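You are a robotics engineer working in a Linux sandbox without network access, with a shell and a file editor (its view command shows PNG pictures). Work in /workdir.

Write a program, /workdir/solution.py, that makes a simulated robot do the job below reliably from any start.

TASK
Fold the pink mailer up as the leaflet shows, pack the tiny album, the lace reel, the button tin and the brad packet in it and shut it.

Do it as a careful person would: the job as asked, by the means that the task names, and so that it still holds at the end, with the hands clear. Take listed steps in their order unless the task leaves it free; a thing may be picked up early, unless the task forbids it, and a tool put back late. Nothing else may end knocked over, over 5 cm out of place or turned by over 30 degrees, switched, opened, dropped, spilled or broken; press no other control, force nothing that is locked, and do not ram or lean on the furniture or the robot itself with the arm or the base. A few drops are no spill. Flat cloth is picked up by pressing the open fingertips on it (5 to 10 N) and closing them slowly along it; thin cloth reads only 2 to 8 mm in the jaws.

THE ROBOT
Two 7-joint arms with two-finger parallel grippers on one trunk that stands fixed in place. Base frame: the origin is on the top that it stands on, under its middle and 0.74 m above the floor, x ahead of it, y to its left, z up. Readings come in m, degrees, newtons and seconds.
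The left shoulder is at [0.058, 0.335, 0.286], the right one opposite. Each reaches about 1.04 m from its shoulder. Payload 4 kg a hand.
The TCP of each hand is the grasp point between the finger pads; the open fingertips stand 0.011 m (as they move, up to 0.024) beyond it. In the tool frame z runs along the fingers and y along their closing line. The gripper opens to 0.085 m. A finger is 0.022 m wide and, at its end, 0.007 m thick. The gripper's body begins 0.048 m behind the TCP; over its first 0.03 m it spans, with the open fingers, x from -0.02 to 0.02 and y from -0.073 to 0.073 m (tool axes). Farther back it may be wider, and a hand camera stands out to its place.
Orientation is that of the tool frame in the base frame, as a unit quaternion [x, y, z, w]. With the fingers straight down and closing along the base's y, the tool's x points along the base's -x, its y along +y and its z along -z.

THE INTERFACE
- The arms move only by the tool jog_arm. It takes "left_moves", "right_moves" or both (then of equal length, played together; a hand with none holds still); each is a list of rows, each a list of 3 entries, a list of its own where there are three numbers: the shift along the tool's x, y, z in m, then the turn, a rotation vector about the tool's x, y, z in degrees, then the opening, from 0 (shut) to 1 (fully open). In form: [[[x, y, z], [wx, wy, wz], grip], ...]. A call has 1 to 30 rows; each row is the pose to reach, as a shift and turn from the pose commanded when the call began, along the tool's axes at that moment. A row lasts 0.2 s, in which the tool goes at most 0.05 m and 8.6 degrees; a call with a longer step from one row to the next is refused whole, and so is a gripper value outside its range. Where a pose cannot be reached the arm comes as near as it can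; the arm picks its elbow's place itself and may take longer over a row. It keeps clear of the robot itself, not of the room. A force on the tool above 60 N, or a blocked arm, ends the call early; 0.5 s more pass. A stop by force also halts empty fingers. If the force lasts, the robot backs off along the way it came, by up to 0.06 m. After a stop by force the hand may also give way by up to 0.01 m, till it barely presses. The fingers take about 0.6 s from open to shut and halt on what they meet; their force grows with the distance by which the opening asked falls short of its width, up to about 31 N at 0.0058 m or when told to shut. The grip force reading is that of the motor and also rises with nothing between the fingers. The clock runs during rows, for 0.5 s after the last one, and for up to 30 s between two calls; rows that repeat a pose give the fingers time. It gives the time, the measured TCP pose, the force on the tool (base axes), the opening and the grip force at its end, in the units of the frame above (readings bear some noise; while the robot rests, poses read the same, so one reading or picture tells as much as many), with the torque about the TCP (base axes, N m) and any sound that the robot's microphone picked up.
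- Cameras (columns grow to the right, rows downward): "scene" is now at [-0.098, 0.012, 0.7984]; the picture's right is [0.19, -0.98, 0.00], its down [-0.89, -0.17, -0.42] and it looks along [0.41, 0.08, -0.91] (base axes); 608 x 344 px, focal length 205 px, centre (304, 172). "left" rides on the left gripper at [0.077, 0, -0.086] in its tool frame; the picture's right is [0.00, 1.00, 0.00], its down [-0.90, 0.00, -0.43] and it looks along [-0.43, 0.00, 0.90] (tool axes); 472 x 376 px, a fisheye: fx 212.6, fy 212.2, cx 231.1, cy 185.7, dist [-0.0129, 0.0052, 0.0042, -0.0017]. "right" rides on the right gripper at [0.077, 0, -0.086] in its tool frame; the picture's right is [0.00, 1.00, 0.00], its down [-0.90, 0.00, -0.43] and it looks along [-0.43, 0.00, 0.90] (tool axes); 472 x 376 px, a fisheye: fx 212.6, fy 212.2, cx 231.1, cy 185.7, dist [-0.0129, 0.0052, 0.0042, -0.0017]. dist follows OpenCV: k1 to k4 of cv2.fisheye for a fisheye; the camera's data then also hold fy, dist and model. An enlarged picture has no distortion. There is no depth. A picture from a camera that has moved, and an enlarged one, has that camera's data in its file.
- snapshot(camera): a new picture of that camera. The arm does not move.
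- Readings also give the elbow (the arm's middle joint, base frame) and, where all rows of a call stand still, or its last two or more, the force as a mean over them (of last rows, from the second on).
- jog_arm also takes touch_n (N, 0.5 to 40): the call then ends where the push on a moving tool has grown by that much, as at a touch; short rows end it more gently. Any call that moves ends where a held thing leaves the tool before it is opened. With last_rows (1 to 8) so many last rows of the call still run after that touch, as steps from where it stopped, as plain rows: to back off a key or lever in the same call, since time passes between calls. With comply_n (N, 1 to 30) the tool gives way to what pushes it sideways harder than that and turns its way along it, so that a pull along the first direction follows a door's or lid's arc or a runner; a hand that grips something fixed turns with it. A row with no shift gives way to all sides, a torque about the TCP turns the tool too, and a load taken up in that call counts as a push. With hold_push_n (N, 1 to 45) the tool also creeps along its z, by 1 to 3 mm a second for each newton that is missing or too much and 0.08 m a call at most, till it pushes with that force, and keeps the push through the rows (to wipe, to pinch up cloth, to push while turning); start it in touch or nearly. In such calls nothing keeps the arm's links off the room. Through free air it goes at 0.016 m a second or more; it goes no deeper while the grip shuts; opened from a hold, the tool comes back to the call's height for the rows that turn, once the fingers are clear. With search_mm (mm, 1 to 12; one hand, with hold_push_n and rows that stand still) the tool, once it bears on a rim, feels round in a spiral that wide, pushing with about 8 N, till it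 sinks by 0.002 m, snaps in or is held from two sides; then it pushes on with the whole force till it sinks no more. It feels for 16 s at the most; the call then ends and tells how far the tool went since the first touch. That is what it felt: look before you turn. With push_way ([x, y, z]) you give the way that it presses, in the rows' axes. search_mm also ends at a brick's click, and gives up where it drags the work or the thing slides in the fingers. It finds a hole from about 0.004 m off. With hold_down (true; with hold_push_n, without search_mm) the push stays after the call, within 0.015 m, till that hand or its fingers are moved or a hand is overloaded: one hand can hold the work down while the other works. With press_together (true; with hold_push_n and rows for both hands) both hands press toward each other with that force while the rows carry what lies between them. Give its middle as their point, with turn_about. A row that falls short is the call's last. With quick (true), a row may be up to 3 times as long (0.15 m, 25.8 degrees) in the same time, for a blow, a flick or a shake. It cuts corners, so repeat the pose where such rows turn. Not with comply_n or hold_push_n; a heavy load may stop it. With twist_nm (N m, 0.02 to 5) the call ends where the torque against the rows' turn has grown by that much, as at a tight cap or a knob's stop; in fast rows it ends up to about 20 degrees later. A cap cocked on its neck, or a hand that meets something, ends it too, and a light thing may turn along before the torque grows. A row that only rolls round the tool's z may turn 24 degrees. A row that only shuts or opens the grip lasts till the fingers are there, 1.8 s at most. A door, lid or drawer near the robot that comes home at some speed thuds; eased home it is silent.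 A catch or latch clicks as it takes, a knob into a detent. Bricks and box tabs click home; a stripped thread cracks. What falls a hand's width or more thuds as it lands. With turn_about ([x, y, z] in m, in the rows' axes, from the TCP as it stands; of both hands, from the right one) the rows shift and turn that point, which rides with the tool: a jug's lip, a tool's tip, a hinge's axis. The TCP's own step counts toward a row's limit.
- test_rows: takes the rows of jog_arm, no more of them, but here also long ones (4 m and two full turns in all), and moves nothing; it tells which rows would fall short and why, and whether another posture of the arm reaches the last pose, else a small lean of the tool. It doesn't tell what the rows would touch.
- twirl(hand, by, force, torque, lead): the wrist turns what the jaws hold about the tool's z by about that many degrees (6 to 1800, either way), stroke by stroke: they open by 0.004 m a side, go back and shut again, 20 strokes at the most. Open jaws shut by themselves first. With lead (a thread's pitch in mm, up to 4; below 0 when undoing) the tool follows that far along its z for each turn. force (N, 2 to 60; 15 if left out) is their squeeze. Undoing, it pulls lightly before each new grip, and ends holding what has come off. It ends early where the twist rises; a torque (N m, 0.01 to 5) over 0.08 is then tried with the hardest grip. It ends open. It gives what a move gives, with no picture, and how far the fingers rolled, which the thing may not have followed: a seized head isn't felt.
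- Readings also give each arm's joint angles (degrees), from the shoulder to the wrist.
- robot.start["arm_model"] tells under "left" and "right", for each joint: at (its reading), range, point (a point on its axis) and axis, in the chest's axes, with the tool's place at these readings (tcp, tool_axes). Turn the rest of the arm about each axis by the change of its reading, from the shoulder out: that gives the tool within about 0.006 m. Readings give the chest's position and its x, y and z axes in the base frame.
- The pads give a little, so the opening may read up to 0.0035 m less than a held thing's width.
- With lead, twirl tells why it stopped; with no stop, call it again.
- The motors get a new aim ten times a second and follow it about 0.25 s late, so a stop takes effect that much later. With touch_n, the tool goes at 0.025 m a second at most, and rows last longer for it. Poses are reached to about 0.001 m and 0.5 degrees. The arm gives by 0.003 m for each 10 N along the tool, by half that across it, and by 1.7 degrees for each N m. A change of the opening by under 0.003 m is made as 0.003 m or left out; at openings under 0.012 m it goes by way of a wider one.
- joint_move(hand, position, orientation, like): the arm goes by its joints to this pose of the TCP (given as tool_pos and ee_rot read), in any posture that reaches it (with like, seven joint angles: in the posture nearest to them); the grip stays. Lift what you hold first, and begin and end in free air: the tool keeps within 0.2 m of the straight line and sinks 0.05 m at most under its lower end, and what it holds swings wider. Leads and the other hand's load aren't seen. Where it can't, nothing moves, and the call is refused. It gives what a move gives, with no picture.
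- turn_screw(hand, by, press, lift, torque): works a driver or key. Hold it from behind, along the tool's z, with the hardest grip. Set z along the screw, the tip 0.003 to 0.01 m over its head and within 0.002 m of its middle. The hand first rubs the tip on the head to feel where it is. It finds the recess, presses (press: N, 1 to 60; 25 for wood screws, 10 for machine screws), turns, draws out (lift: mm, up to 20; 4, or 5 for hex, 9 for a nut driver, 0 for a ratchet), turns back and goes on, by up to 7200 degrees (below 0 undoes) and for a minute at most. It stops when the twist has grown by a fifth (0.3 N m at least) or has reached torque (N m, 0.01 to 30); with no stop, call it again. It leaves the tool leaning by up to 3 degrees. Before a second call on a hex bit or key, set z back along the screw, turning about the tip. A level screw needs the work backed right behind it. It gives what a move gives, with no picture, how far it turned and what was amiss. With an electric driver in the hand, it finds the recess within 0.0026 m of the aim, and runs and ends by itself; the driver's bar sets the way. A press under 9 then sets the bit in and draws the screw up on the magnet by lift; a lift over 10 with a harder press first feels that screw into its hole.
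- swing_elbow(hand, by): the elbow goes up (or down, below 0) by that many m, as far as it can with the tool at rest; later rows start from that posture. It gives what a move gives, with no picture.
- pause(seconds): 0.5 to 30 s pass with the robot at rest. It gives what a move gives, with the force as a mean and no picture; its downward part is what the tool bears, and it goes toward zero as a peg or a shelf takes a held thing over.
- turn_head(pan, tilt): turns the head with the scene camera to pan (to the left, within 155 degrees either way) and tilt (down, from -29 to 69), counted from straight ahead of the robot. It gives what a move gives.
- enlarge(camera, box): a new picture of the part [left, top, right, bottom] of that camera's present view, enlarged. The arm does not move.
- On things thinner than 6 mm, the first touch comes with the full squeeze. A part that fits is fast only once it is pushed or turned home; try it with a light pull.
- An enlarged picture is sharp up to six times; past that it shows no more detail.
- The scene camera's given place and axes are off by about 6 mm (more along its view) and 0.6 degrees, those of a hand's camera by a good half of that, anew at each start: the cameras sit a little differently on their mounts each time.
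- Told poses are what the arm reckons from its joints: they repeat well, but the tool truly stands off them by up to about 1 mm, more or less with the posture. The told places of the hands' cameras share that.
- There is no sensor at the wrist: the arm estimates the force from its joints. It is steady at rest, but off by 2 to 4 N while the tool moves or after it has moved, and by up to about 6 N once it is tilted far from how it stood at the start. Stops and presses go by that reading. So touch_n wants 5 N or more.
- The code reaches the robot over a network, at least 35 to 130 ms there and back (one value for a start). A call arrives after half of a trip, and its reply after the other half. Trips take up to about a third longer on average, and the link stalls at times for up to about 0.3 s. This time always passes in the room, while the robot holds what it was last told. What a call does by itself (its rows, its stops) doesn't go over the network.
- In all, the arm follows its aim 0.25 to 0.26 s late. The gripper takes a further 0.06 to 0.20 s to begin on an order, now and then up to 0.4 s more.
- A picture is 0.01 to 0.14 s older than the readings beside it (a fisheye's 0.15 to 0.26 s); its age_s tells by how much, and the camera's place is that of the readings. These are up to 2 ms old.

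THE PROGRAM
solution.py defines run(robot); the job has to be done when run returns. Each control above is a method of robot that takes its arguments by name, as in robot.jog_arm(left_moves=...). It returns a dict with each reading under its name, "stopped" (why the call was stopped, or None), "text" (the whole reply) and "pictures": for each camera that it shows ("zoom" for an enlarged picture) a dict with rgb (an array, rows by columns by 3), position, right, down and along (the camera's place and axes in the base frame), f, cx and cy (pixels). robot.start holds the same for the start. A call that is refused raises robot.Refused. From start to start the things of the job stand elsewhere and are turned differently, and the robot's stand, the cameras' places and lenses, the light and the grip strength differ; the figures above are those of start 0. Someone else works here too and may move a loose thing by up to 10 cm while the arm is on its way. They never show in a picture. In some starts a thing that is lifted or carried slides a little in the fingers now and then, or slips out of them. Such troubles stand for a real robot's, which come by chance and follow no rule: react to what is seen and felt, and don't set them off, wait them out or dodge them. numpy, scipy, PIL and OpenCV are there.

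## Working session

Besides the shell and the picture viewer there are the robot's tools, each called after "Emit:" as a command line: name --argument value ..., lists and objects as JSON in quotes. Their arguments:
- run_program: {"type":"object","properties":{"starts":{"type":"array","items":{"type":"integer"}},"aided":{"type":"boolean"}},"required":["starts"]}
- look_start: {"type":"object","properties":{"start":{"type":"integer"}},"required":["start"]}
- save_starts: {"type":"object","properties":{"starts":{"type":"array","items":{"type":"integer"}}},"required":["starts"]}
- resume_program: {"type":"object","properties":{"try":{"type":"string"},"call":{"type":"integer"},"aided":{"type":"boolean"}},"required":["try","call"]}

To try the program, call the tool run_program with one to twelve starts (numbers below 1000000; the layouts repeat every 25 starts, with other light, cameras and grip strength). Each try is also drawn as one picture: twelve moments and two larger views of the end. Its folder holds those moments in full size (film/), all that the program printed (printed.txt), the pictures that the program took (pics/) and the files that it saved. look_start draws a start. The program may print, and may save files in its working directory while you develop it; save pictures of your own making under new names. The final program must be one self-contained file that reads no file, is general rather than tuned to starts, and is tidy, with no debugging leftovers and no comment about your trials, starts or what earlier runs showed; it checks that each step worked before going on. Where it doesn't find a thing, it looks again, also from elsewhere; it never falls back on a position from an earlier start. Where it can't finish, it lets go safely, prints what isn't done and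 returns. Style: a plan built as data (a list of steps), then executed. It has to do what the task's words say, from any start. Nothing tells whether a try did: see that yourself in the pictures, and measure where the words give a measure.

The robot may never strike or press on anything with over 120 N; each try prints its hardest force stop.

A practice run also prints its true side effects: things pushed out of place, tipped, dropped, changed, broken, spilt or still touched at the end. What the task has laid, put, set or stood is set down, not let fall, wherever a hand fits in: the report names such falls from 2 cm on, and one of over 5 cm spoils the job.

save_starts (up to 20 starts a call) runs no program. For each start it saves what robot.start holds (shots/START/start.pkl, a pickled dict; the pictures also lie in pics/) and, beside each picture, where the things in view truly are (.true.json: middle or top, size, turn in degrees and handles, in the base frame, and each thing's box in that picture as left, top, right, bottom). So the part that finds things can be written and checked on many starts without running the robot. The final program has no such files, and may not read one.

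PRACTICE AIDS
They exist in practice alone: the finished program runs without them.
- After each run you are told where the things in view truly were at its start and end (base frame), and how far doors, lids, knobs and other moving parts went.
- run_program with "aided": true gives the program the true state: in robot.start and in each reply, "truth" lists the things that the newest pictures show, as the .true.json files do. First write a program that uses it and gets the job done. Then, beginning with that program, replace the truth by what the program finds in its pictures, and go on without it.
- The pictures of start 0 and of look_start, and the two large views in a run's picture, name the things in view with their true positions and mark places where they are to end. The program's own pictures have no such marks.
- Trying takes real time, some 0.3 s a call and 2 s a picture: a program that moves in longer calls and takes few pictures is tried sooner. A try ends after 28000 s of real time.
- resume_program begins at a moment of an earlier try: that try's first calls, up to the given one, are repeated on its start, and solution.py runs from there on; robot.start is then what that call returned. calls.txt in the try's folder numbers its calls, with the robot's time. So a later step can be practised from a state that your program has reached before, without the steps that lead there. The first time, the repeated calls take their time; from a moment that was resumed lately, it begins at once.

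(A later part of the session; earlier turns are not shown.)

```bash
cd /workdir; cat src/f_strokes.py
```

```text
# ---------------------------------------------------------------- strokes, in the mailer's frame
# Each begins and ends in free air. s is the side that the hand works from: -1 left, 1 right.
# A crease springs back by about half, so flaps are folded far past their place and held there a moment.

ROLL_AT = 2.0


@dataclass
class Move:
    poses: list
    step: float = 48.0      # the longest way in a row
    dwell: float = 0.0      # seconds of rest afterwards
    press: float = 0.0      # if given, the hand bears down with this force all the while


def hook(crease, out, length, camera, end, slant=0 * X):
    """Presses a pad on the cut edge of a flat flap and lifts it by that, so that it stays off the table."""
    def at(angle, beyond, z=0.0):
        tip = arc(crease, out, angle, length + beyond) + UP * (z + 11 * sin(norm(slant)))
        return tool(tip, camera, 40, out * 8 + slant, pad=out)

    return [Move([at(0, 12, 60), at(0, 7, 6)]), Move([at(0, 6, 2), at(0, 6)], 3),
            Move([at(0, -11)] * 2 + [at(a, -11) for a in span(5, end, 5)], 5),
            Move([at(a, -11) for a in span(end, 60, 10)] + [at(55, 12), at(50, 32), at(50, 32, 40)], 20)]


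def push_front_wall(s, x, aside, outward, start, end, dwell):
    def at(angle, radius=50):
        lean = s * X * aside - Y * max(outward, np.interp(angle, [60, 130], [22, 0]))
        normal = arc(0 * X, -Y, angle - 90, 1)
        return touching(tool(arc(vec(s * x, -66.5, 1.5), -Y, angle, radius) + normal * 1.5, s * X, 0, lean), normal)

    outside = at(start).shifted(-Y * 25)
    return [Move([outside.shifted(UP * 70), outside]), Move([at(a) for a in span(start, end, 10)], 20, dwell),
            Move([at(a) for a in span(end, 70, 15)] + [at(70, 100)])]


def push_back_wall(s, start, end, dwell, leave):
    """Comes in from the side, under the lid where it hangs over the table's edge, and sweeps it up clear of the wing."""
    def at(angle):
        up, back = arc(0 * X, Y, angle, 1), arc(0 * X, Y, angle - 90, 1)
        rise, tilt = np.interp(angle, [0, 45, 100, 150], [0, 18, 35, 20]), np.interp(angle, [0, 45, 90, 150], [-22, 10, 25, 62])
        body = (s * X * cos(rise) + up * sin(rise)) * cos(tilt) + back * sin(tilt)
        touch = vec(s * 80, 66.5, 1.5) + up * np.interp(angle, [25, 90, 125], [155, 100, 52]) + back * 1.5
        return touching(aimed(touch, -body, back), back)

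    before, after = at(start).shifted(s * X * 100), at(leave).shifted(s * X * 100)
    return [Move([before.shifted(UP * max(20, 60 - before.tip[2])), before]),
            Move([at(a) for a in span(start, end, 8)], dwell=dwell),
            Move([at(a) for a in span(end, leave, 10)] + [after, after.shifted(UP * 30 + s * X * 20)])]


def swing(s, w, angle):
    """For a flap on an upright crease of the front (w = -1) or back (1): the way it points and the way it moves."""
    return s * X * cos(angle) - w * Y * sin(angle), -s * X * sin(angle) - w * Y * cos(angle)


def fold_ear(s, w):
    """The hand turns with the ear, so that its flat side passes the lid and the other ear."""
    def at(angle, radius=42, z=14):
        along, ahead = swing(s, w, angle)
        if w > 0:
            lean = s * X * np.interp(angle, [0, 60, 150], [45, 40, 16]) - Y * np.interp(angle, [0, 90, 150], [0, 10, 20])
            z += np.interp(angle, [40, 120], [18, 0])
        else:
            lean = s * X * 8 - ahead * 10
        camera = swing(s, 1, np.interp(angle, [0, 90], [0, 90]))[0]
        return touching(tool(vec(s * 105, w * 66.5, z) + along * radius - ahead * 2, camera, 0, lean), -ahead)

    start, entry = (-40, [at(-40, 110, 70), at(-40, 110)]) if w > 0 else (-68, [at(-68, 42, 105)])
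    return [Move(entry + [at(a) for a in span(start, 155, 15)], dwell=3),
            Move([at(a) for a in span(155, 60, 15)] + [at(60, 42, 60), at(60, 60, 100)])]


def latch_side_wall(s):
    """Squeezes the inner wall against the outer one, leans over, and presses the ridge with the palm.

    A tight grip sets the tabs over their slots; once they are started, a looser one lets them slide home and click.
    """
    def at(gap, z, lean=36, x=105.0):
        pose = tool(vec(s * x, ROLL_AT, z), -Y, gap, -Y * lean)
        return pose.shifted(pose.R[:, 2] * 18)

    closing = [at(36, 49, 6, 92.5), at(28, 46, 6, 96.5), at(20, 44, 6, 100.5), at(14, 43, 6), at(14, 43, 6), at(14, 43)]
    push = [Move([at(14, 28)] * 6 + [at(0, 28)] * 4, press=15), Move([at(0, 28)] * 9 + [at(8, 28)] * 7, press=44)]
    return [Move(closing), Move([at(14, 28)], 4), *push, *push, Move([at(8, 44)] + [at(36, 52)] * 3 + [at(36, 145)])]


def roll_side_wall(s):
    """Stands the side up and rolls its inner wall over the ears."""
    out = s * X

    def lift(angle):
        lean = out * np.interp(angle, [30, 100], [45, 22]) - Y * np.interp(angle, [20, 70], [0, 6])
        return tool(arc(vec(s * 108.4, ROLL_AT, 0), out, angle, 112), -Y, 0, lean, pad=-out, back=9)

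    def roll(angle, gap):
        touch = arc(vec(s * 105, ROLL_AT, 70), out, angle, 45) + arc(0 * X, out, angle - 90, 3)
        lean = out * np.interp(angle, [90, 180, 230], [25, 5, 0]) - Y * 6
        return tool(touch, -Y, gap, lean, pad=-out, back=9 * np.clip(2 * sin(angle), 0, 1))

    outside = lift(8.3).shifted(out * 45)
    rolling = ((140, 0), (155, 10), (160, 35), (165, 62), (185, 62), (200, 60), (215, 54), (228, 46))
    return [Move([outside.shifted(UP * 60), outside]),
            Move([lift(a) for a in span(8.3, 105, 7)], 22),
            Move([roll(*state) for state in rolling], 10)] + latch_side_wall(s)


def reroll_side_wall(s):
    """For a side that has sprung open again: the outer finger stands it up, then the inner one sweeps the inner wall down."""
    def at(angle, lean, gap):
        return tool(arc(vec(s * 110, ROLL_AT, 0), s * X, angle, 56), -Y, gap, s * X * lean - Y * 6, pad=s * X)

    states = ((25, 55, 85), (60, 42, 85), (90, 25, 70), (90, 0, 44))
    outside = at(*states[0]).shifted(s * X * 30)
    return [Move([outside.shifted(UP * 80), outside]), Move([at(*state) for state in states], 12)] + latch_side_wall(s)


def on_lid(lid, from_tuck=0.0):
    """A point on the lid's middle line, this far short of the tuck's crease; the lid stands upright at 0 and is shut at 90."""
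    return vec(0, 66.5, 66.5) + lid_way(lid) * (129.7 - from_tuck)


def lid_way(angle):
    return UP * cos(angle) - Y * sin(angle)


def bend_tuck(s):
    """Pinches the tuck from the side and twists it about its crease."""
    def at(angle, gap, beside=0):
        return aimed(on_lid(-3) + lid_way(angle) * 30 + s * X * (64 + beside), -s * X, -lid_way(angle), gap)

    return [Move([at(0, 40, 70), at(0, 40)] + [at(0, 0)] * 4 + [at(a, 0) for a in span(0, 122, 7)]),
            Move([at(a, 0) for a in span(122, 65, 7)] + [at(65, 30)] * 3 + [at(65, 30, 110)])]


def fold_wing(s, lid):
    """Pushes low down and far out, so that the wing's crease yields before the lid's; the lid still gives a little."""
    def at(angle, beyond=0):
        along, ahead = swing(s, 1, angle)
        radius, height = np.interp(angle, [0, 90, 130], [49, 46, 44]) + beyond, np.interp(angle, [60, 130], [44, 55])
        tipped = turn(X, lid + np.interp(angle, [0, 30, 70, 110], [0, 8, 8, 0]))
        lean = s * X * np.interp(angle, [0, 90], [30, 45]) - Y * np.interp(angle, [0, 90, 150], [0, 10 + lid / 2, 30 + lid / 2])
        return tool(vec(s * 97, 66.5, 66.5) + tipped @ (UP * height + along * radius - ahead * 13), s * X, 0, lean)

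    return [Move([at(-45, 65)] + [at(a) for a in span(-45, 176, 12)], dwell=4),
            Move([at(a) for a in span(176, 60, 12)] + [at(60, 55)])]


def shut_lid(s):
    """Tips the lid forward, straddles its corner to bend the tuck behind the front wall, and pushes it home."""
    def rear_pad(lid, from_tuck, gap, lean):
        return tool(on_lid(lid, from_tuck) + lid_way(lid - 90) * 1.5 - s * X * 25, s * X, gap, Y * lean, pad=Y)

    def straddle(lid, tuck, on_tuck):
        rear = on_lid(lid, 45) + lid_way(lid - 90) * 1.5
        front = on_lid(lid) + lid_way(lid + tuck) * on_tuck + lid_way(lid + tuck - 90) * 1.5
        lean = np.degrees(np.arctan2(rear[2] - front[2], rear[1] - front[1]))
        return tool((rear + front) / 2 - s * X * 25, s * X, norm(rear - front), -Y * lean)

    first, last = rear_pad(-16, 25, 85, 20), rear_pad(93, 30, 65, 8)
    return [Move([first.shifted(UP * 95), first]),
            Move([rear_pad(a, 25, 85, 20) for a in span(-16, 32, 6)], 15),
            Move([straddle(32, 63, 45)], 8),
            Move([straddle(a, 63, 42) for a in span(32, 45, 5)]
                 + [straddle(45, a, np.interp(a, [60, 110], [42, 33])) for a in span(63, 110, 5)], 15),
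            Move([straddle(a, 110, 33) for a in span(50, 73, 5)]
                 + [rear_pad(72, 45, 56, -10), rear_pad(72, 40, 65, 0)] + [rear_pad(a, 30, 65, 8) for a in span(73, 93, 5)], 6),
            Move([last.shifted(UP * 100)], 25)]


def pinch_front_wall(s, lean, gap):
    return tool(vec(s * 35, -66.5, 33), s * X, gap, s * X * lean)


def pinch_leaflet(camera):
    """Open fingers round the middle of the leaflet's top edge, in its easel's frame."""
    return tool(on_leaflet(0, EASEL[2] / sin(EASEL_LEAN) - 24), camera * X, FULL_GAP, Y * (90 - EASEL_LEAN))


@functools.cache
def holders(x, y, ways, leans):
    """Shut fingers just over flat card, to hold the mailer down, leaning these ways by these angles."""
    return [touching(tool(vec(x, y, CARD + 1), toward(way), 0, toward(way) * lean), UP) for lean in leans for way in ways]


def wall_holder(s, camera):
    """The lower pad of a slanted hand just over a finished side wall."""
    return tool(vec(s * 106, 0, 71), camera, 35, s * X * 55, pad=-s * X)


def set_in(slot, camera, lean, gap, z=0.0):
    """The grip on a good that lies at its slot, or this far over it."""
    return tool(vec(*slot, CARD + GRIP_HEIGHT + z), camera, gap, -Y * lean)


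# ---------------------------------------------------------------- the plan

@dataclass
class Way:
    """One way to do a step: a stroke, the poses in which the other hand may hold, and what it needs of the table.

    `when` names a panel and the range of its angle that the stroke is made for.
    """
    moves: list
    holders: list = field(default_factory=list)
    on_table: list = field(default_factory=list)
    off_table: list = field(default_factory=list)
    grip: tuple = None
    when: tuple = ("floor", -1, 1)
    last_resort: bool = False

    def suits(self, angles):
        panel, low, high = self.when
        return low <= angles[panel] < high

    @property
    def poses(self):
        return [pose for move in self.moves for pose in move.poses]


@dataclass
class Step:
    """A fold is done once its panels stand at their `least` angles, from which they may then sag by `slack`.

    `leaves` are the angles that it should leave, and `mishaps` others that it may.
    A packing step is done once its good lies in the mailer.
    """
    name: str
    ways: list
    least: dict = field(default_factory=dict)
    leaves: dict = field(default_factory=dict)
    slack: float = 8.0
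    good: str = None
    needed: bool = True
    mishaps: tuple = ()


def make_plan(first):
    """The steps in the leaflet's order; `first` is the side that goes first."""
    both = (first, -first)

    def near_back(s):
        return holders(s * 45, 50, (90, 45, 135, 0, 180), (16, 33))

    def inside(s, x=52, y=-8):
        return holders(s * x, y, (90 - s * 90,), (10, 22))

    @functools.cache
    def on_wall(s):
        return [wall_holder(s, Y), wall_holder(s, -Y)]

    def beyond_edge(s):
        return [(s * 70, 130), (s * 280, 130)]

    def ears(wall, angle):
        return {f"{side} {wall} ear": angle for side in SIDES.values()}

    front_pushes = ((60, 15, 0), (60, 10, 25), (50, 35, 12), (10, 0, 0), (10, 0, 28))
    plan = [
        Step("hook the front wall up",
             [Way(hook(vec(s * x, -66.5, 0), -Y, 65, c * X, 110, s * X * slant), near_back(s), last_resort=slant > 0)
              for x, slant in ((45, 0), (75, 13)) for s in both for c in both],
             {"front wall": 36}, {"front wall": 52}),
        Step("fold the front wall",
             [Way(push_front_wall(-s, *push, 30, 172, 5), near_back(s)) for push in front_pushes for s in both],
             {"front wall": 82}, {"front wall": 92, **ears("front", -40)}, 25),
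        Step("lift the back wall",
             [Way(push_back_wall(s, -18, 100, 0, 15), inside(-s, 30, -10), [], beyond_edge(s)) for s in both], {"back wall": 28}, {"back wall": 42}),
        Step("fold the back wall",
             [Way(push_back_wall(s, 10, 158, 22, 60), holders(-s * 212, 0, (90 + s * 90, 90, -90), (8, 25)),
                  [(-s * 212, 20)], beyond_edge(s)) for s in both],
             {"back wall": 82}, {"back wall": 90, "lid": -3, **ears("back", -12)}, 25),
    ]
    for s in both:
        for w, wall in ((1, "back"), (-1, "front")):
            ear = f"{SIDES[s]} {wall} ear"
            plan.append(Step(f"fold the {ear} in", [Way(fold_ear(s, w), inside(-s))], {ear: 62}, {ear: 88}))
    plan += [
        Step("square the front wall", [Way(push_front_wall(s, 60, 15, 0, 60, 102, 0.5), inside(-s)) for s in both],
             {"front wall": 86}, {"front wall": 90}, needed=False),
    ]
    for s in both:
        outer, top, inner = (f"{SIDES[s]} {part}" for part in ("outer wall", "wall top", "inner wall"))
        flap = [(s * 244, 0)]
        plan += [
            Step(f"hook the {inner} up", [Way(hook(vec(s * 176.6, 0, 0), s * X, 68, -Y, 60), inside(-s), flap)], {inner: 14}, {inner: 24}),
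            Step(f"roll the {SIDES[s]} side in",
                 [Way(roll_side_wall(s), inside(-s), when=(inner, -90, 50)), Way(reroll_side_wall(s), inside(-s), when=(inner, 50, 180))],
                 {outer: 84, top: 65}, dict.fromkeys((outer, top, inner, "front wall", "back wall"), 89),
                 mishaps=({outer: 50, top: 37, inner: 70}, {outer: 14, top: 10, inner: 75})),
        ]
    for name, good in GOODS.items():
        stops = ((good.slot[0], -45), CARRY_HEIGHT + 10), (good.slot, CARRY_HEIGHT), (good.slot, 0)
        ways = [Way([Move([set_in(spot, c * Y, lean, good.width + 7, z) for spot, z in stops])], grip=(c, lean))
                for c, lean in good.grips]
        plan.append(Step(f"pack the {name}", ways, good=name))
    plan.append(Step("bend the tuck", [Way(bend_tuck(s), on_wall(-s)) for s in both], {"tuck": 50}, {"tuck": 63}))
    for s in both:
        wing = f"{SIDES[s]} wing"
        ways = [Way(fold_wing(s, lid), on_wall(-s), when=("lid", low, high)) for lid, low, high in ((0, -90, 8), (15, 8, 22), (29, 22, 180))]
        plan.append(Step(f"fold the {wing} in", ways, {wing: 83}, {wing: 91}))
    plan.append(Step("shut the lid", [Way(shut_lid(s), on_wall(-s)) for s in both], {"lid": 88, "tuck": 78}, {"lid": 91, "tuck": 90}))
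    return plan
```

```bash
cd /workdir; cat src/d_vision.py
```

```text
# ---------------------------------------------------------------- pictures

PINK = 0.05
TABLE_TINT = vec(1.07, 1, 0.87)


class Picture:
    """A picture with its camera. A mount error is a shift and a turn in the camera's own axes."""

    def __init__(self, data, mount, balls, gains=1.0):
        self.data, self.mount = data, mount
        raw = cv2.GaussianBlur(data["rgb"].astype(np.float32), (0, 0), 0.7)
        red, green, blue = cv2.split((raw + 4) * np.float32(gains))
        # In an overexposed picture the card's red is cut off first; what is left of its pinkness restores it.
        red += (raw[..., 0] > 250) * (raw[..., 1] < 250) * np.maximum(np.minimum(4 * (red - 2 * green + blue), 1.38 * green - red), 0)
        self.rgb, self.pink = cv2.merge([red, green, blue]), (red - 2 * green + blue) / (red + green + blue)
        self.card = np.clip((self.pink - PINK) / 0.04 + 0.5, 0, 1) * (blue > 0.8 * green) * (red < 2.2 * green)
        self.warm = np.log(red / blue)
        self.eye, axes = self.camera(mount)
        self.clear = np.ones(self.pink.shape, np.float32)
        for middle, radius in zip(balls[:, :3], balls[:, 3]):
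            if (middle - self.eye) @ axes[:, 2] > 2 * radius + 25:
                ring = toward(np.arange(0, 360, 30)) @ aimed(middle, middle - self.eye, axes[:, 0]).R.T
                cv2.fillConvexPoly(self.clear, np.int32(self.pixels(middle + ring * (radius + 8))), 0)

    def gains(self):
        """What the colours must be multiplied by for the table, the brightest thing round the robot, to have its usual tint."""
        pixels = self.pixels(plane(span(40, 440, 8), span(-500, 500, 8)))
        colours = np.stack([sample(channel, pixels) for channel in cv2.split(self.rgb)], -1)[sample(self.clear, pixels) > 0.99]
        colours = colours[(colours[:, 1] > 0.85 * np.percentile(np.r_[colours[:, 1], 0], 90)) & (colours.max(1) < 254)]
        return TABLE_TINT / np.median(colours / colours[:, 1:2], 0) if len(colours) > 50 else 1.0

    def camera(self, mount):
        axes = np.column_stack([self.data[k] for k in ("right", "down", "along")])
        return 1000 * np.array(self.data["position"]) + axes @ mount[:3], axes @ turn(mount[3:], norm(mount[3:]))

    def pixels(self, points, mount=None):
        eye, axes = self.camera(self.mount if mount is None else mount)
        d, data = (points - eye) @ axes, self.data
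        if "dist" in data:
            angle = np.arctan2(norm(d[..., :2]), d[..., 2])[..., None]
            flat = unit(d[..., :2]) * angle * np.polyval(np.r_[data["dist"][::-1], 1], angle ** 2)
        else:
            flat = d[..., :2] / np.maximum(d[..., 2:], 1)
        return flat * vec(data["f"], data.get("fy", data["f"])) + vec(data["cx"], data["cy"]) - 0.5

    def scale(self, point):
        """Pixels to a mm at this point."""
        return self.data["f"] / norm(point - self.eye)

    def step_down(self, image, pixels, normals, reach):
        """Where the image falls most along each normal, within reach: how far on, and the levels before and after."""
        offsets = np.arange(-np.ceil(reach) - 3, np.ceil(reach) + 3.1, 0.5)
        line = pixels[:, None] + normals[:, None] * offsets[:, None]
        sideways = normals[:, None, ::-1] * [1, -1]
        profile = np.mean([sample(image, line + sideways * k) for k in (-1.5, 0, 1.5)], 0)
        fall = profile[:, 4:-8] - profile[:, 8:-4]
        i, n = fall[:, 1:-1].argmax(1) + 1, np.arange(len(pixels))
        before, at, after = (fall[n, i + k] for k in (-1, 0, 1))
        nudge = np.clip((after - before) / (2 * np.maximum(2 * at - before - after, 1e-9)), -1, 1)
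        return offsets[i + 6] + nudge / 2, profile[n, i], np.min([profile[n, i + k] for k in (8, 10, 12)], 0)


def sample(image, pixels):
    """The image's values at these pixels, or 0 outside it."""
    return ndimage.map_coordinates(image, [pixels[..., 1], pixels[..., 0]], order=1)


def solve(residuals, guess, prior, spread):
    """Robust Gauss-Newton steps; residuals are in mm. Returns the values and how uncertain each stays."""
    for _ in range(3):
        r = residuals(guess)
        J = np.column_stack([(residuals(guess + d) - r) / 0.05 for d in 0.05 * np.eye(len(guess))])
        weight = 1 / (1 + (r / max(0.6, 1.5 * np.median(abs(r)))) ** 2) / 4
        normal = J.T @ (J * weight[:, None]) + np.diag(spread ** -2.0)
        guess = guess - np.linalg.solve(normal, J.T @ (weight * r) + (guess - prior) / spread ** 2)
    return guess, np.sqrt(np.diag(np.linalg.inv(normal)))


# ---------------------------------------------------------------- seeing the mailer

def stencil(outline):
    image = np.zeros((660, 660), np.uint8)
    return cv2.fillPoly(image, [np.int32(np.round(outline)) + 330], 1).astype(bool)


def cut_marks(name):
    """Which points of a panel's rim lie on a cut edge rather than on a crease."""
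    u, v = np.int32(np.round(RIMS[name][0] + 2.5 * RIMS[name][1])[:, :2].T) + 330
    return ~np.any([STENCILS[i, v, u] for i, other in enumerate(PANELS) if other == PANELS[name][0] or PANELS[other][0] == name], 0)


STENCILS = np.array([stencil(panel[3]) for panel in PANELS.values()])
RIM_PANEL = np.concatenate([[i] * len(RIMS[name][0]) for i, name in enumerate(PANELS)])
RIM_POINT, RIM_OUT = (np.concatenate([RIMS[name][k] for name in PANELS]) for k in (0, 1))
RIM_CUT = np.concatenate([cut_marks(name) for name in PANELS])


def first_hit(frames, eye, points):
    """How far beyond each point the ray from the eye first meets the card; all in the mailer's frame."""
    R, t = frames
    start, way = (eye - t)[:, None] @ R, unit(points - eye) @ R
    length = -start[..., 2] / np.where(abs(way[..., 2]) < 1e-6, 1e-6, way[..., 2])
    u, v = (np.clip(start[..., k] + way[..., k] * length + 330.5, 0, 659).astype(int) for k in (0, 1))
    return np.where(STENCILS[np.arange(len(R))[:, None], v, u], length, np.inf).min(0) - norm(points - eye)


def rims(frames, eye):
    """The rims of the faces that are turned to the eye, and which way is outward from each."""
    R, t = frames
    side = np.sign(np.sum((eye - t) * R[..., 2], 1))[RIM_PANEL, None]
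    return (np.einsum("nij,nj->ni", R[RIM_PANEL], RIM_POINT + UP * side * CARD / 2) + t[RIM_PANEL],
            np.einsum("nij,nj->ni", R[RIM_PANEL], RIM_OUT))


class Outline:
    """The card's edges, looked for within reach of where they should be.

    An edge shows against the background, or as a dull line on the pink where its cut face is turned to the eye.
    A panel that is seen edge-on shows none.
    """

    def __init__(self, picture, place, angles, reach):
        self.picture, self.eye, frames = picture, uncarry(place, picture.eye), folded(angles)
        points, out = rims(frames, self.eye)
        rays, along = unit(points - self.eye), np.einsum("nij,nj->ni", frames[0][RIM_PANEL], np.cross(UP, RIM_OUT))
        across = unit(np.cross(along, rays))
        across *= np.sign(np.sum(across * out, 1, keepdims=True))
        shows = np.all([np.isinf(first_hit(frames, self.eye, points + across * d)) for d in (3, 4 + reach / 2)], 0)
        if reach < 7:
            shows |= RIM_CUT & (np.sum(out * rays, 1) < -0.55) & (first_hit(frames, self.eye, points + across * 1.5) > -4)
        shows &= abs(np.sum(frames[0][RIM_PANEL, :, 2] * rays, 1)) > 0.07
        pixels = picture.pixels(carry(place, points))
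        chosen = np.flatnonzero(shows & (norm(across) > 0.5) & (sample(picture.clear, pixels) > 0.5))
        pixels, normals = pixels[chosen], picture.pixels(carry(place, points + across))[chosen] - pixels[chosen]
        scale, normals = norm(normals), unit(normals)
        offset, inside, outside = picture.step_down(picture.pink, pixels, normals, reach * picture.scale(place * vec(1, 1, 0)))
        self.panel = RIM_PANEL[chosen]
        self.found = (inside > PINK) & (outside < inside - 0.045) & (abs(offset) < reach * scale + 0.5)
        self.index, self.seen, self.normals = (a[self.found] for a in (chosen, pixels + normals * offset[:, None], normals / scale[:, None]))

    def misses(self, place, angles, mount=None):
        """How far the edges that were found lie from where these values put them."""
        points = carry(place, rims(folded(angles), self.eye)[0][self.index])
        return np.sum((self.picture.pixels(points, mount) - self.seen) * self.normals, 1)

    def share(self, name="floor"):
        """How much was found of the edges of a panel and of all that hang on it."""
        family = [name]
        for other, panel in PANELS.items():
            family += [other] * (panel[0] in family)
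        own = self.found[np.isin(list(PANELS), family)[self.panel]]
        return (own.sum() + 3) / (len(own) + 3)


def cover(picture, place, angles, names=PANELS):
    """The pixels that the named panels cover."""
    mask = np.zeros(picture.card.shape, np.uint8)
    for R, t, name in zip(*folded(angles), PANELS):
        if name in names:
            cv2.fillPoly(mask, [np.int32(16 * picture.pixels(carry(place, flat_points(PANELS[name][3]) @ R.T + t)))], 1, shift=4)
    return mask


def agreement(picture, place, angles):
    """How well the mailer, so placed and folded, covers the pink and meets its edges; an edge counts only once."""
    scale, outline = picture.scale(place * vec(1, 1, 0)), Outline(picture, place, angles, 3)
    edges = np.zeros(picture.card.shape, np.uint8)
    for pixel in np.int32(outline.seen * 16).tolist():
        cv2.circle(edges, pixel, int(64 * scale), 1, -1, shift=4)
    area = np.sum((picture.card - 0.5) * picture.clear * cover(picture, place, angles)) / 40 + edges.sum() / 90
    return area / scale ** 2 - 0.45 * np.sum(~outline.found)


def refine(picture, place, angles, give, reaches):
    """Fits the place, and the angles of the panels that may give by so many degrees, to the edges."""
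    def unpack(values):
        return values[:3], {**angles, **{name: np.clip(a, *swing_range(name)) for name, a in zip(give, values[3:])}}

    values = prior = np.r_[place, [angles[name] for name in give]]
    for reach in reaches:
        outline = Outline(picture, *unpack(values), reach)
        if outline.found.sum() > 10:
            values = solve(lambda v: outline.misses(*unpack(v)), values, prior, np.r_[10, 10, 4, list(give.values())])[0]
    return unpack(values)


def fit_mailer(picture, place, guesses, loose, watched):
    """The place and angles that explain a picture, starting from guesses at the angles of which the first is the likeliest.

    Only the loose panels can have turned. The watched ones are tried at all angles, and others whose edges are missed
    at those that are not much farther folded.
    """
    def give(angles):
        return {name: 6.0 if name in watched else 3.0 if abs(angles[name]) > 8 else 0.7 for name in loose}

    fits = [refine(picture, place, angles, give(angles), (14, 8, 5, 4)) for angles in guesses]
    place, angles = fits[np.argmax([agreement(picture, *fit) + 3 * (fit is fits[0]) for fit in fits])]
    for _ in range(4):
        outline = Outline(picture, place, angles, 3.5)
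        doubts = [name for name in loose if "top" not in name and (name in watched or outline.share(name) < 0.7)]
        turns = [(name, a) for name in doubts for a in span(*swing_range(name), 4)
                 if abs(a - angles[name]) > 3 and (name in watched or a < max(guess[name] for guess in guesses) + 35)]
        gains = [agreement(picture, place, {**angles, name: a}) - (3 if name in watched else 5) for name, a in turns]
        if not turns or max(gains) < agreement(picture, place, angles):
            break
        name, a = turns[np.argmax(gains)]
        place, angles = refine(picture, place, {**angles, name: a}, {**give(angles), name: 6.0}, (6, 4))
    return refine(picture, place, angles, give(angles), (3,))


def search_mailer(picture, angles, near=None):
    """The place at which the mailer, so folded, lies most in the pink; anywhere, or within a hand's width of `near`."""
    pink, points = np.maximum(picture.card, 0.5 * (1 - picture.clear)), cloud(angles)

    def best_near(place, reach, swing, step, thin):
        places = place + grid(span(-reach, reach, step), span(-reach, reach, step), span(-swing, swing, step / 2)).reshape(-1, 3)
        blurred = cv2.GaussianBlur(pink, (0, 0), max(0.5, 0.4 * step * picture.scale(place * vec(1, 1, 0))))
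        score = sample(blurred, picture.pixels(carry(places, points[::thin]))).mean(1)
        return score.max(), places[score.argmax()]

    def home_in(place, reach):
        for search in ((reach, 30, 20, 4), (21, 10, 7, 2), (6, 3, 2, 1)):
            score, place = best_near(place, *search)
        return score, place

    if near is not None:
        return home_in(near, 140)[1]
    cells = plane(span(0, 750, 10), span(-600, 600, 10))
    density = ndimage.gaussian_filter(sample(pink * picture.clear, picture.pixels(cells)), 10)
    middle = cells.reshape(-1, 3)[density.argmax()]
    return max((home_in(middle + UP * yaw, 220) for yaw in range(0, 360, 60)), key=lambda found: found[0])[1]


def fit_mounts(looks, cameras):
    """Fits the cameras' mounts to looks at the flat mailer. A look is (rough place, {camera: picture}).

    Returns the mounts and the place in the last look.
    """
    n = len(cameras)
    values = prior = np.r_[np.zeros(6 * n), np.concatenate([place for place, _ in looks])]
    spread = np.r_[np.concatenate([np.repeat([6, 0.6] if c == "scene" else [3.5, 0.35], 3) for c in cameras]),
                   np.full(3 * len(looks), 50)]

    def unpack(values):
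        return dict(zip(cameras, values[:6 * n].reshape(-1, 6))), values[6 * n:].reshape(-1, 3)

    for reach in (22, 12, 6, 3, 2):
        mounts, places = unpack(values)
        matches = []
        for i, (_, pictures) in enumerate(looks):
            for camera, picture in pictures.items():
                picture.mount = mounts[camera]
                matches.append((i, camera, Outline(picture, places[i], FLAT, reach)))

        def residuals(values):
            mounts, places = unpack(values)
            return np.concatenate([outline.misses(places[i], FLAT, mounts[camera]) for i, camera, outline in matches])

        values = solve(residuals, values, prior, spread)[0]
    mounts, places = unpack(values)
    return mounts, places[-1]


# ---------------------------------------------------------------- seeing the table

EASEL, EASEL_LEAN = vec(210, 96, 265), 62.0     # the leaflet's half width, half depth and height; its face's angle
EASEL_FOOT = plane(*(span(-half, half, 40) for half in EASEL[:2])).reshape(-1, 3)
DRAWINGS = ((-148, 223, 82, 46), (52, 147, 81, 52), (-100, 52, 107, 74), (104, 47, 114, 73))


def on_leaflet(right, up):
    """Points of the leaflet's face, in its easel's frame."""
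    return np.stack([right, up * cos(EASEL_LEAN) - 94, up * sin(EASEL_LEAN)], -1)


def find_leaflet(picture):
    """The place of the leaflet's easel, known by its four boldest drawings, or None if it isn't in view."""
    ring = toward(np.arange(0, 360, 45)).T
    marks = np.array([[on_leaflet(u + k * w * ring[0], v + k * h * ring[1]) for k in (0.3, 0.72)] for u, v, w, h in DRAWINGS])
    ink = cv2.GaussianBlur(np.clip(picture.pink / 0.08, 0, 1), (0, 0), 1.5)
    ink, paper = ink * picture.clear, (1 - ink) * picture.clear

    def contrasts(places):
        pixels = picture.pixels(carry(places, marks))
        return (sample(ink, pixels[..., 0, :, :]) + sample(paper, pixels[..., 1, :, :])).mean(-1) - 1

    places = grid(span(-200, 800, 20), span(-700, 700, 20), span(-80, 80, 8)).reshape(-1, 3)
    places[:, 2] += heading(places - picture.eye) - 90
    for step in (8, 3, 1):
        place = places[np.sort(contrasts(places))[:, :3].sum(1).argmax()]
        places = place + grid(*(span(-3 * d, 3 * d, d) for d in (step, step, step / 4))).reshape(-1, 3)
    return place if np.sort(contrasts(place))[1] > 0.66 else None


class Table:
    """The table's edge beside the flat mailer, the wall behind the table, the leaflet and the other things on it."""
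    CELL, CORNER, DEPTH = 5.0, vec(-300, -800), 845.0

    def __init__(self, picture, place, bumps, leaflet):
        cells = plane(*(c + self.CELL * np.arange(n) for c, n in zip(self.CORNER, (240, 320))))
        pixels = picture.pixels(cells)
        beyond = ndimage.distance_transform_edt(~STENCILS.any(0))
        local = uncarry(place, cells)[..., :2] + 330
        from_mailer = ndimage.map_coordinates(beyond, [local[..., 1], local[..., 0]], order=1, cval=99)
        known = (sample(picture.clear, pixels) > 0.99) & (from_mailer > 8)
        warm = sample(picture.warm, pixels)
        near = known & (from_mailer < 50)
        self.woody = max(np.percentile(warm[near], 40), 0.18) + 0.25
        wood = warm > self.woody
        self.white = np.median([sample(channel, pixels[near & ~wood]) for channel in cv2.split(picture.rgb)], 1)
        self.find_edge(picture, cells, np.where(wood, 1, -1) * known * (norm(cells - place * vec(1, 1, 0)) < 480))
        shade = np.log(sample(picture.rgb[..., 1], pixels) + 1)
        marked = abs(shade - ndimage.median_filter(shade, 7)) > 0.12
        things = ndimage.binary_opening(wood & known, np.ones((2, 2))) | (marked & ndimage.binary_erosion(known, iterations=2))
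        things = ndimage.binary_closing(things & (self.inside(cells) > 12), np.ones((9, 9))) & (from_mailer > 4)
        things = ndimage.binary_opening(ndimage.binary_fill_holes(things), np.ones((5, 5)))
        self.leaflet, self.bumps = find_leaflet(picture) if leaflet is None else leaflet, bumps
        things |= self.headroom(cells) < 5
        self.free = self.CELL * (ndimage.distance_transform_edt(~things) - ndimage.distance_transform_edt(things))

    def find_edge(self, picture, cells, votes):
        best = 0
        for out in toward(np.arange(-180, 180, 1.5)):
            profile = np.bincount(np.int32((cells @ out).ravel() / 5 + 300), votes.ravel(), 600)
            before = np.cumsum(profile) - profile
            contrast = np.maximum(profile.sum() - before, 0) * np.maximum(-before, 0)
            if contrast.max() > best:
                best, self.out, self.offset = contrast.max(), out, 5 * (contrast.argmax() - 300)
        along = np.cross(UP, self.out)
        middle = np.mean(cells[votes != 0] @ along)
        for reach in (14, 6):
            marks = span(middle - 450, middle + 450, 6)
            points = self.out * self.offset + along * marks[:, None]
            pixels = picture.pixels(points)
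            normals = picture.pixels(points + self.out) - pixels
            offset, inner, outer = picture.step_down(-picture.warm, pixels, unit(normals), reach * norm(normals).mean())
            good = (inner - outer > 0.25) & (sample(picture.clear, pixels) > 0.5)
            good &= sample(picture.pink, pixels - 8 * normals) < PINK
            if good.sum() < 20:
                raise GiveUp("the table's edge was not found")
            miss = (offset / norm(normals))[good]
            shift, slope = solve(lambda v: v[0] + v[1] * marks[good] / 100 - miss, vec(0, 0), 0, vec(50, 50))[0]
            self.out, self.offset = unit(self.out - along * slope / 100), self.offset + shift
            along = np.cross(UP, self.out)

    def inside(self, points):
        """How far points lie within the edge."""
        return self.offset - points @ self.out

    def clearance(self, points):
        """How far points lie over the table or beside it."""
        return np.hypot(np.maximum(points[..., 2], 0), np.minimum(self.inside(points), 0))

    def headroom(self, points):
        """How far points lie from what is tall: the wall, the leaflet and whatever an arm has run into."""
        room = self.DEPTH - self.inside(points)
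        if self.leaflet is not None:
            x, y, z = np.moveaxis(uncarry(self.leaflet, points), -1, 0)
            beyond = np.max([z * cos(EASEL_LEAN) - (y + EASEL[1]) * sin(EASEL_LEAN), y - EASEL[1], z - EASEL[2], 0 * z], 0)
            room = np.minimum(room, np.hypot(beyond, np.maximum(abs(x) - EASEL[0], 0)))
        for bump in self.bumps:
            room = np.minimum(room, norm(points - bump))
        return room

    @contextlib.contextmanager
    def without_leaflet(self):
        leaflet, self.leaflet = self.leaflet, None
        yield
        self.leaflet = leaflet

    def arm_room(self, balls):
        return (self.headroom(balls) - ARM_RADII).min(-1)

    def room(self, points):
        """How far points on the table lie from the other things."""
        i, j = np.moveaxis(np.int32((points[..., :2] - self.CORNER) / self.CELL + 0.5), -1, 0)
        return self.free[np.clip(i, 0, self.free.shape[0] - 1), np.clip(j, 0, self.free.shape[1] - 1)]
```

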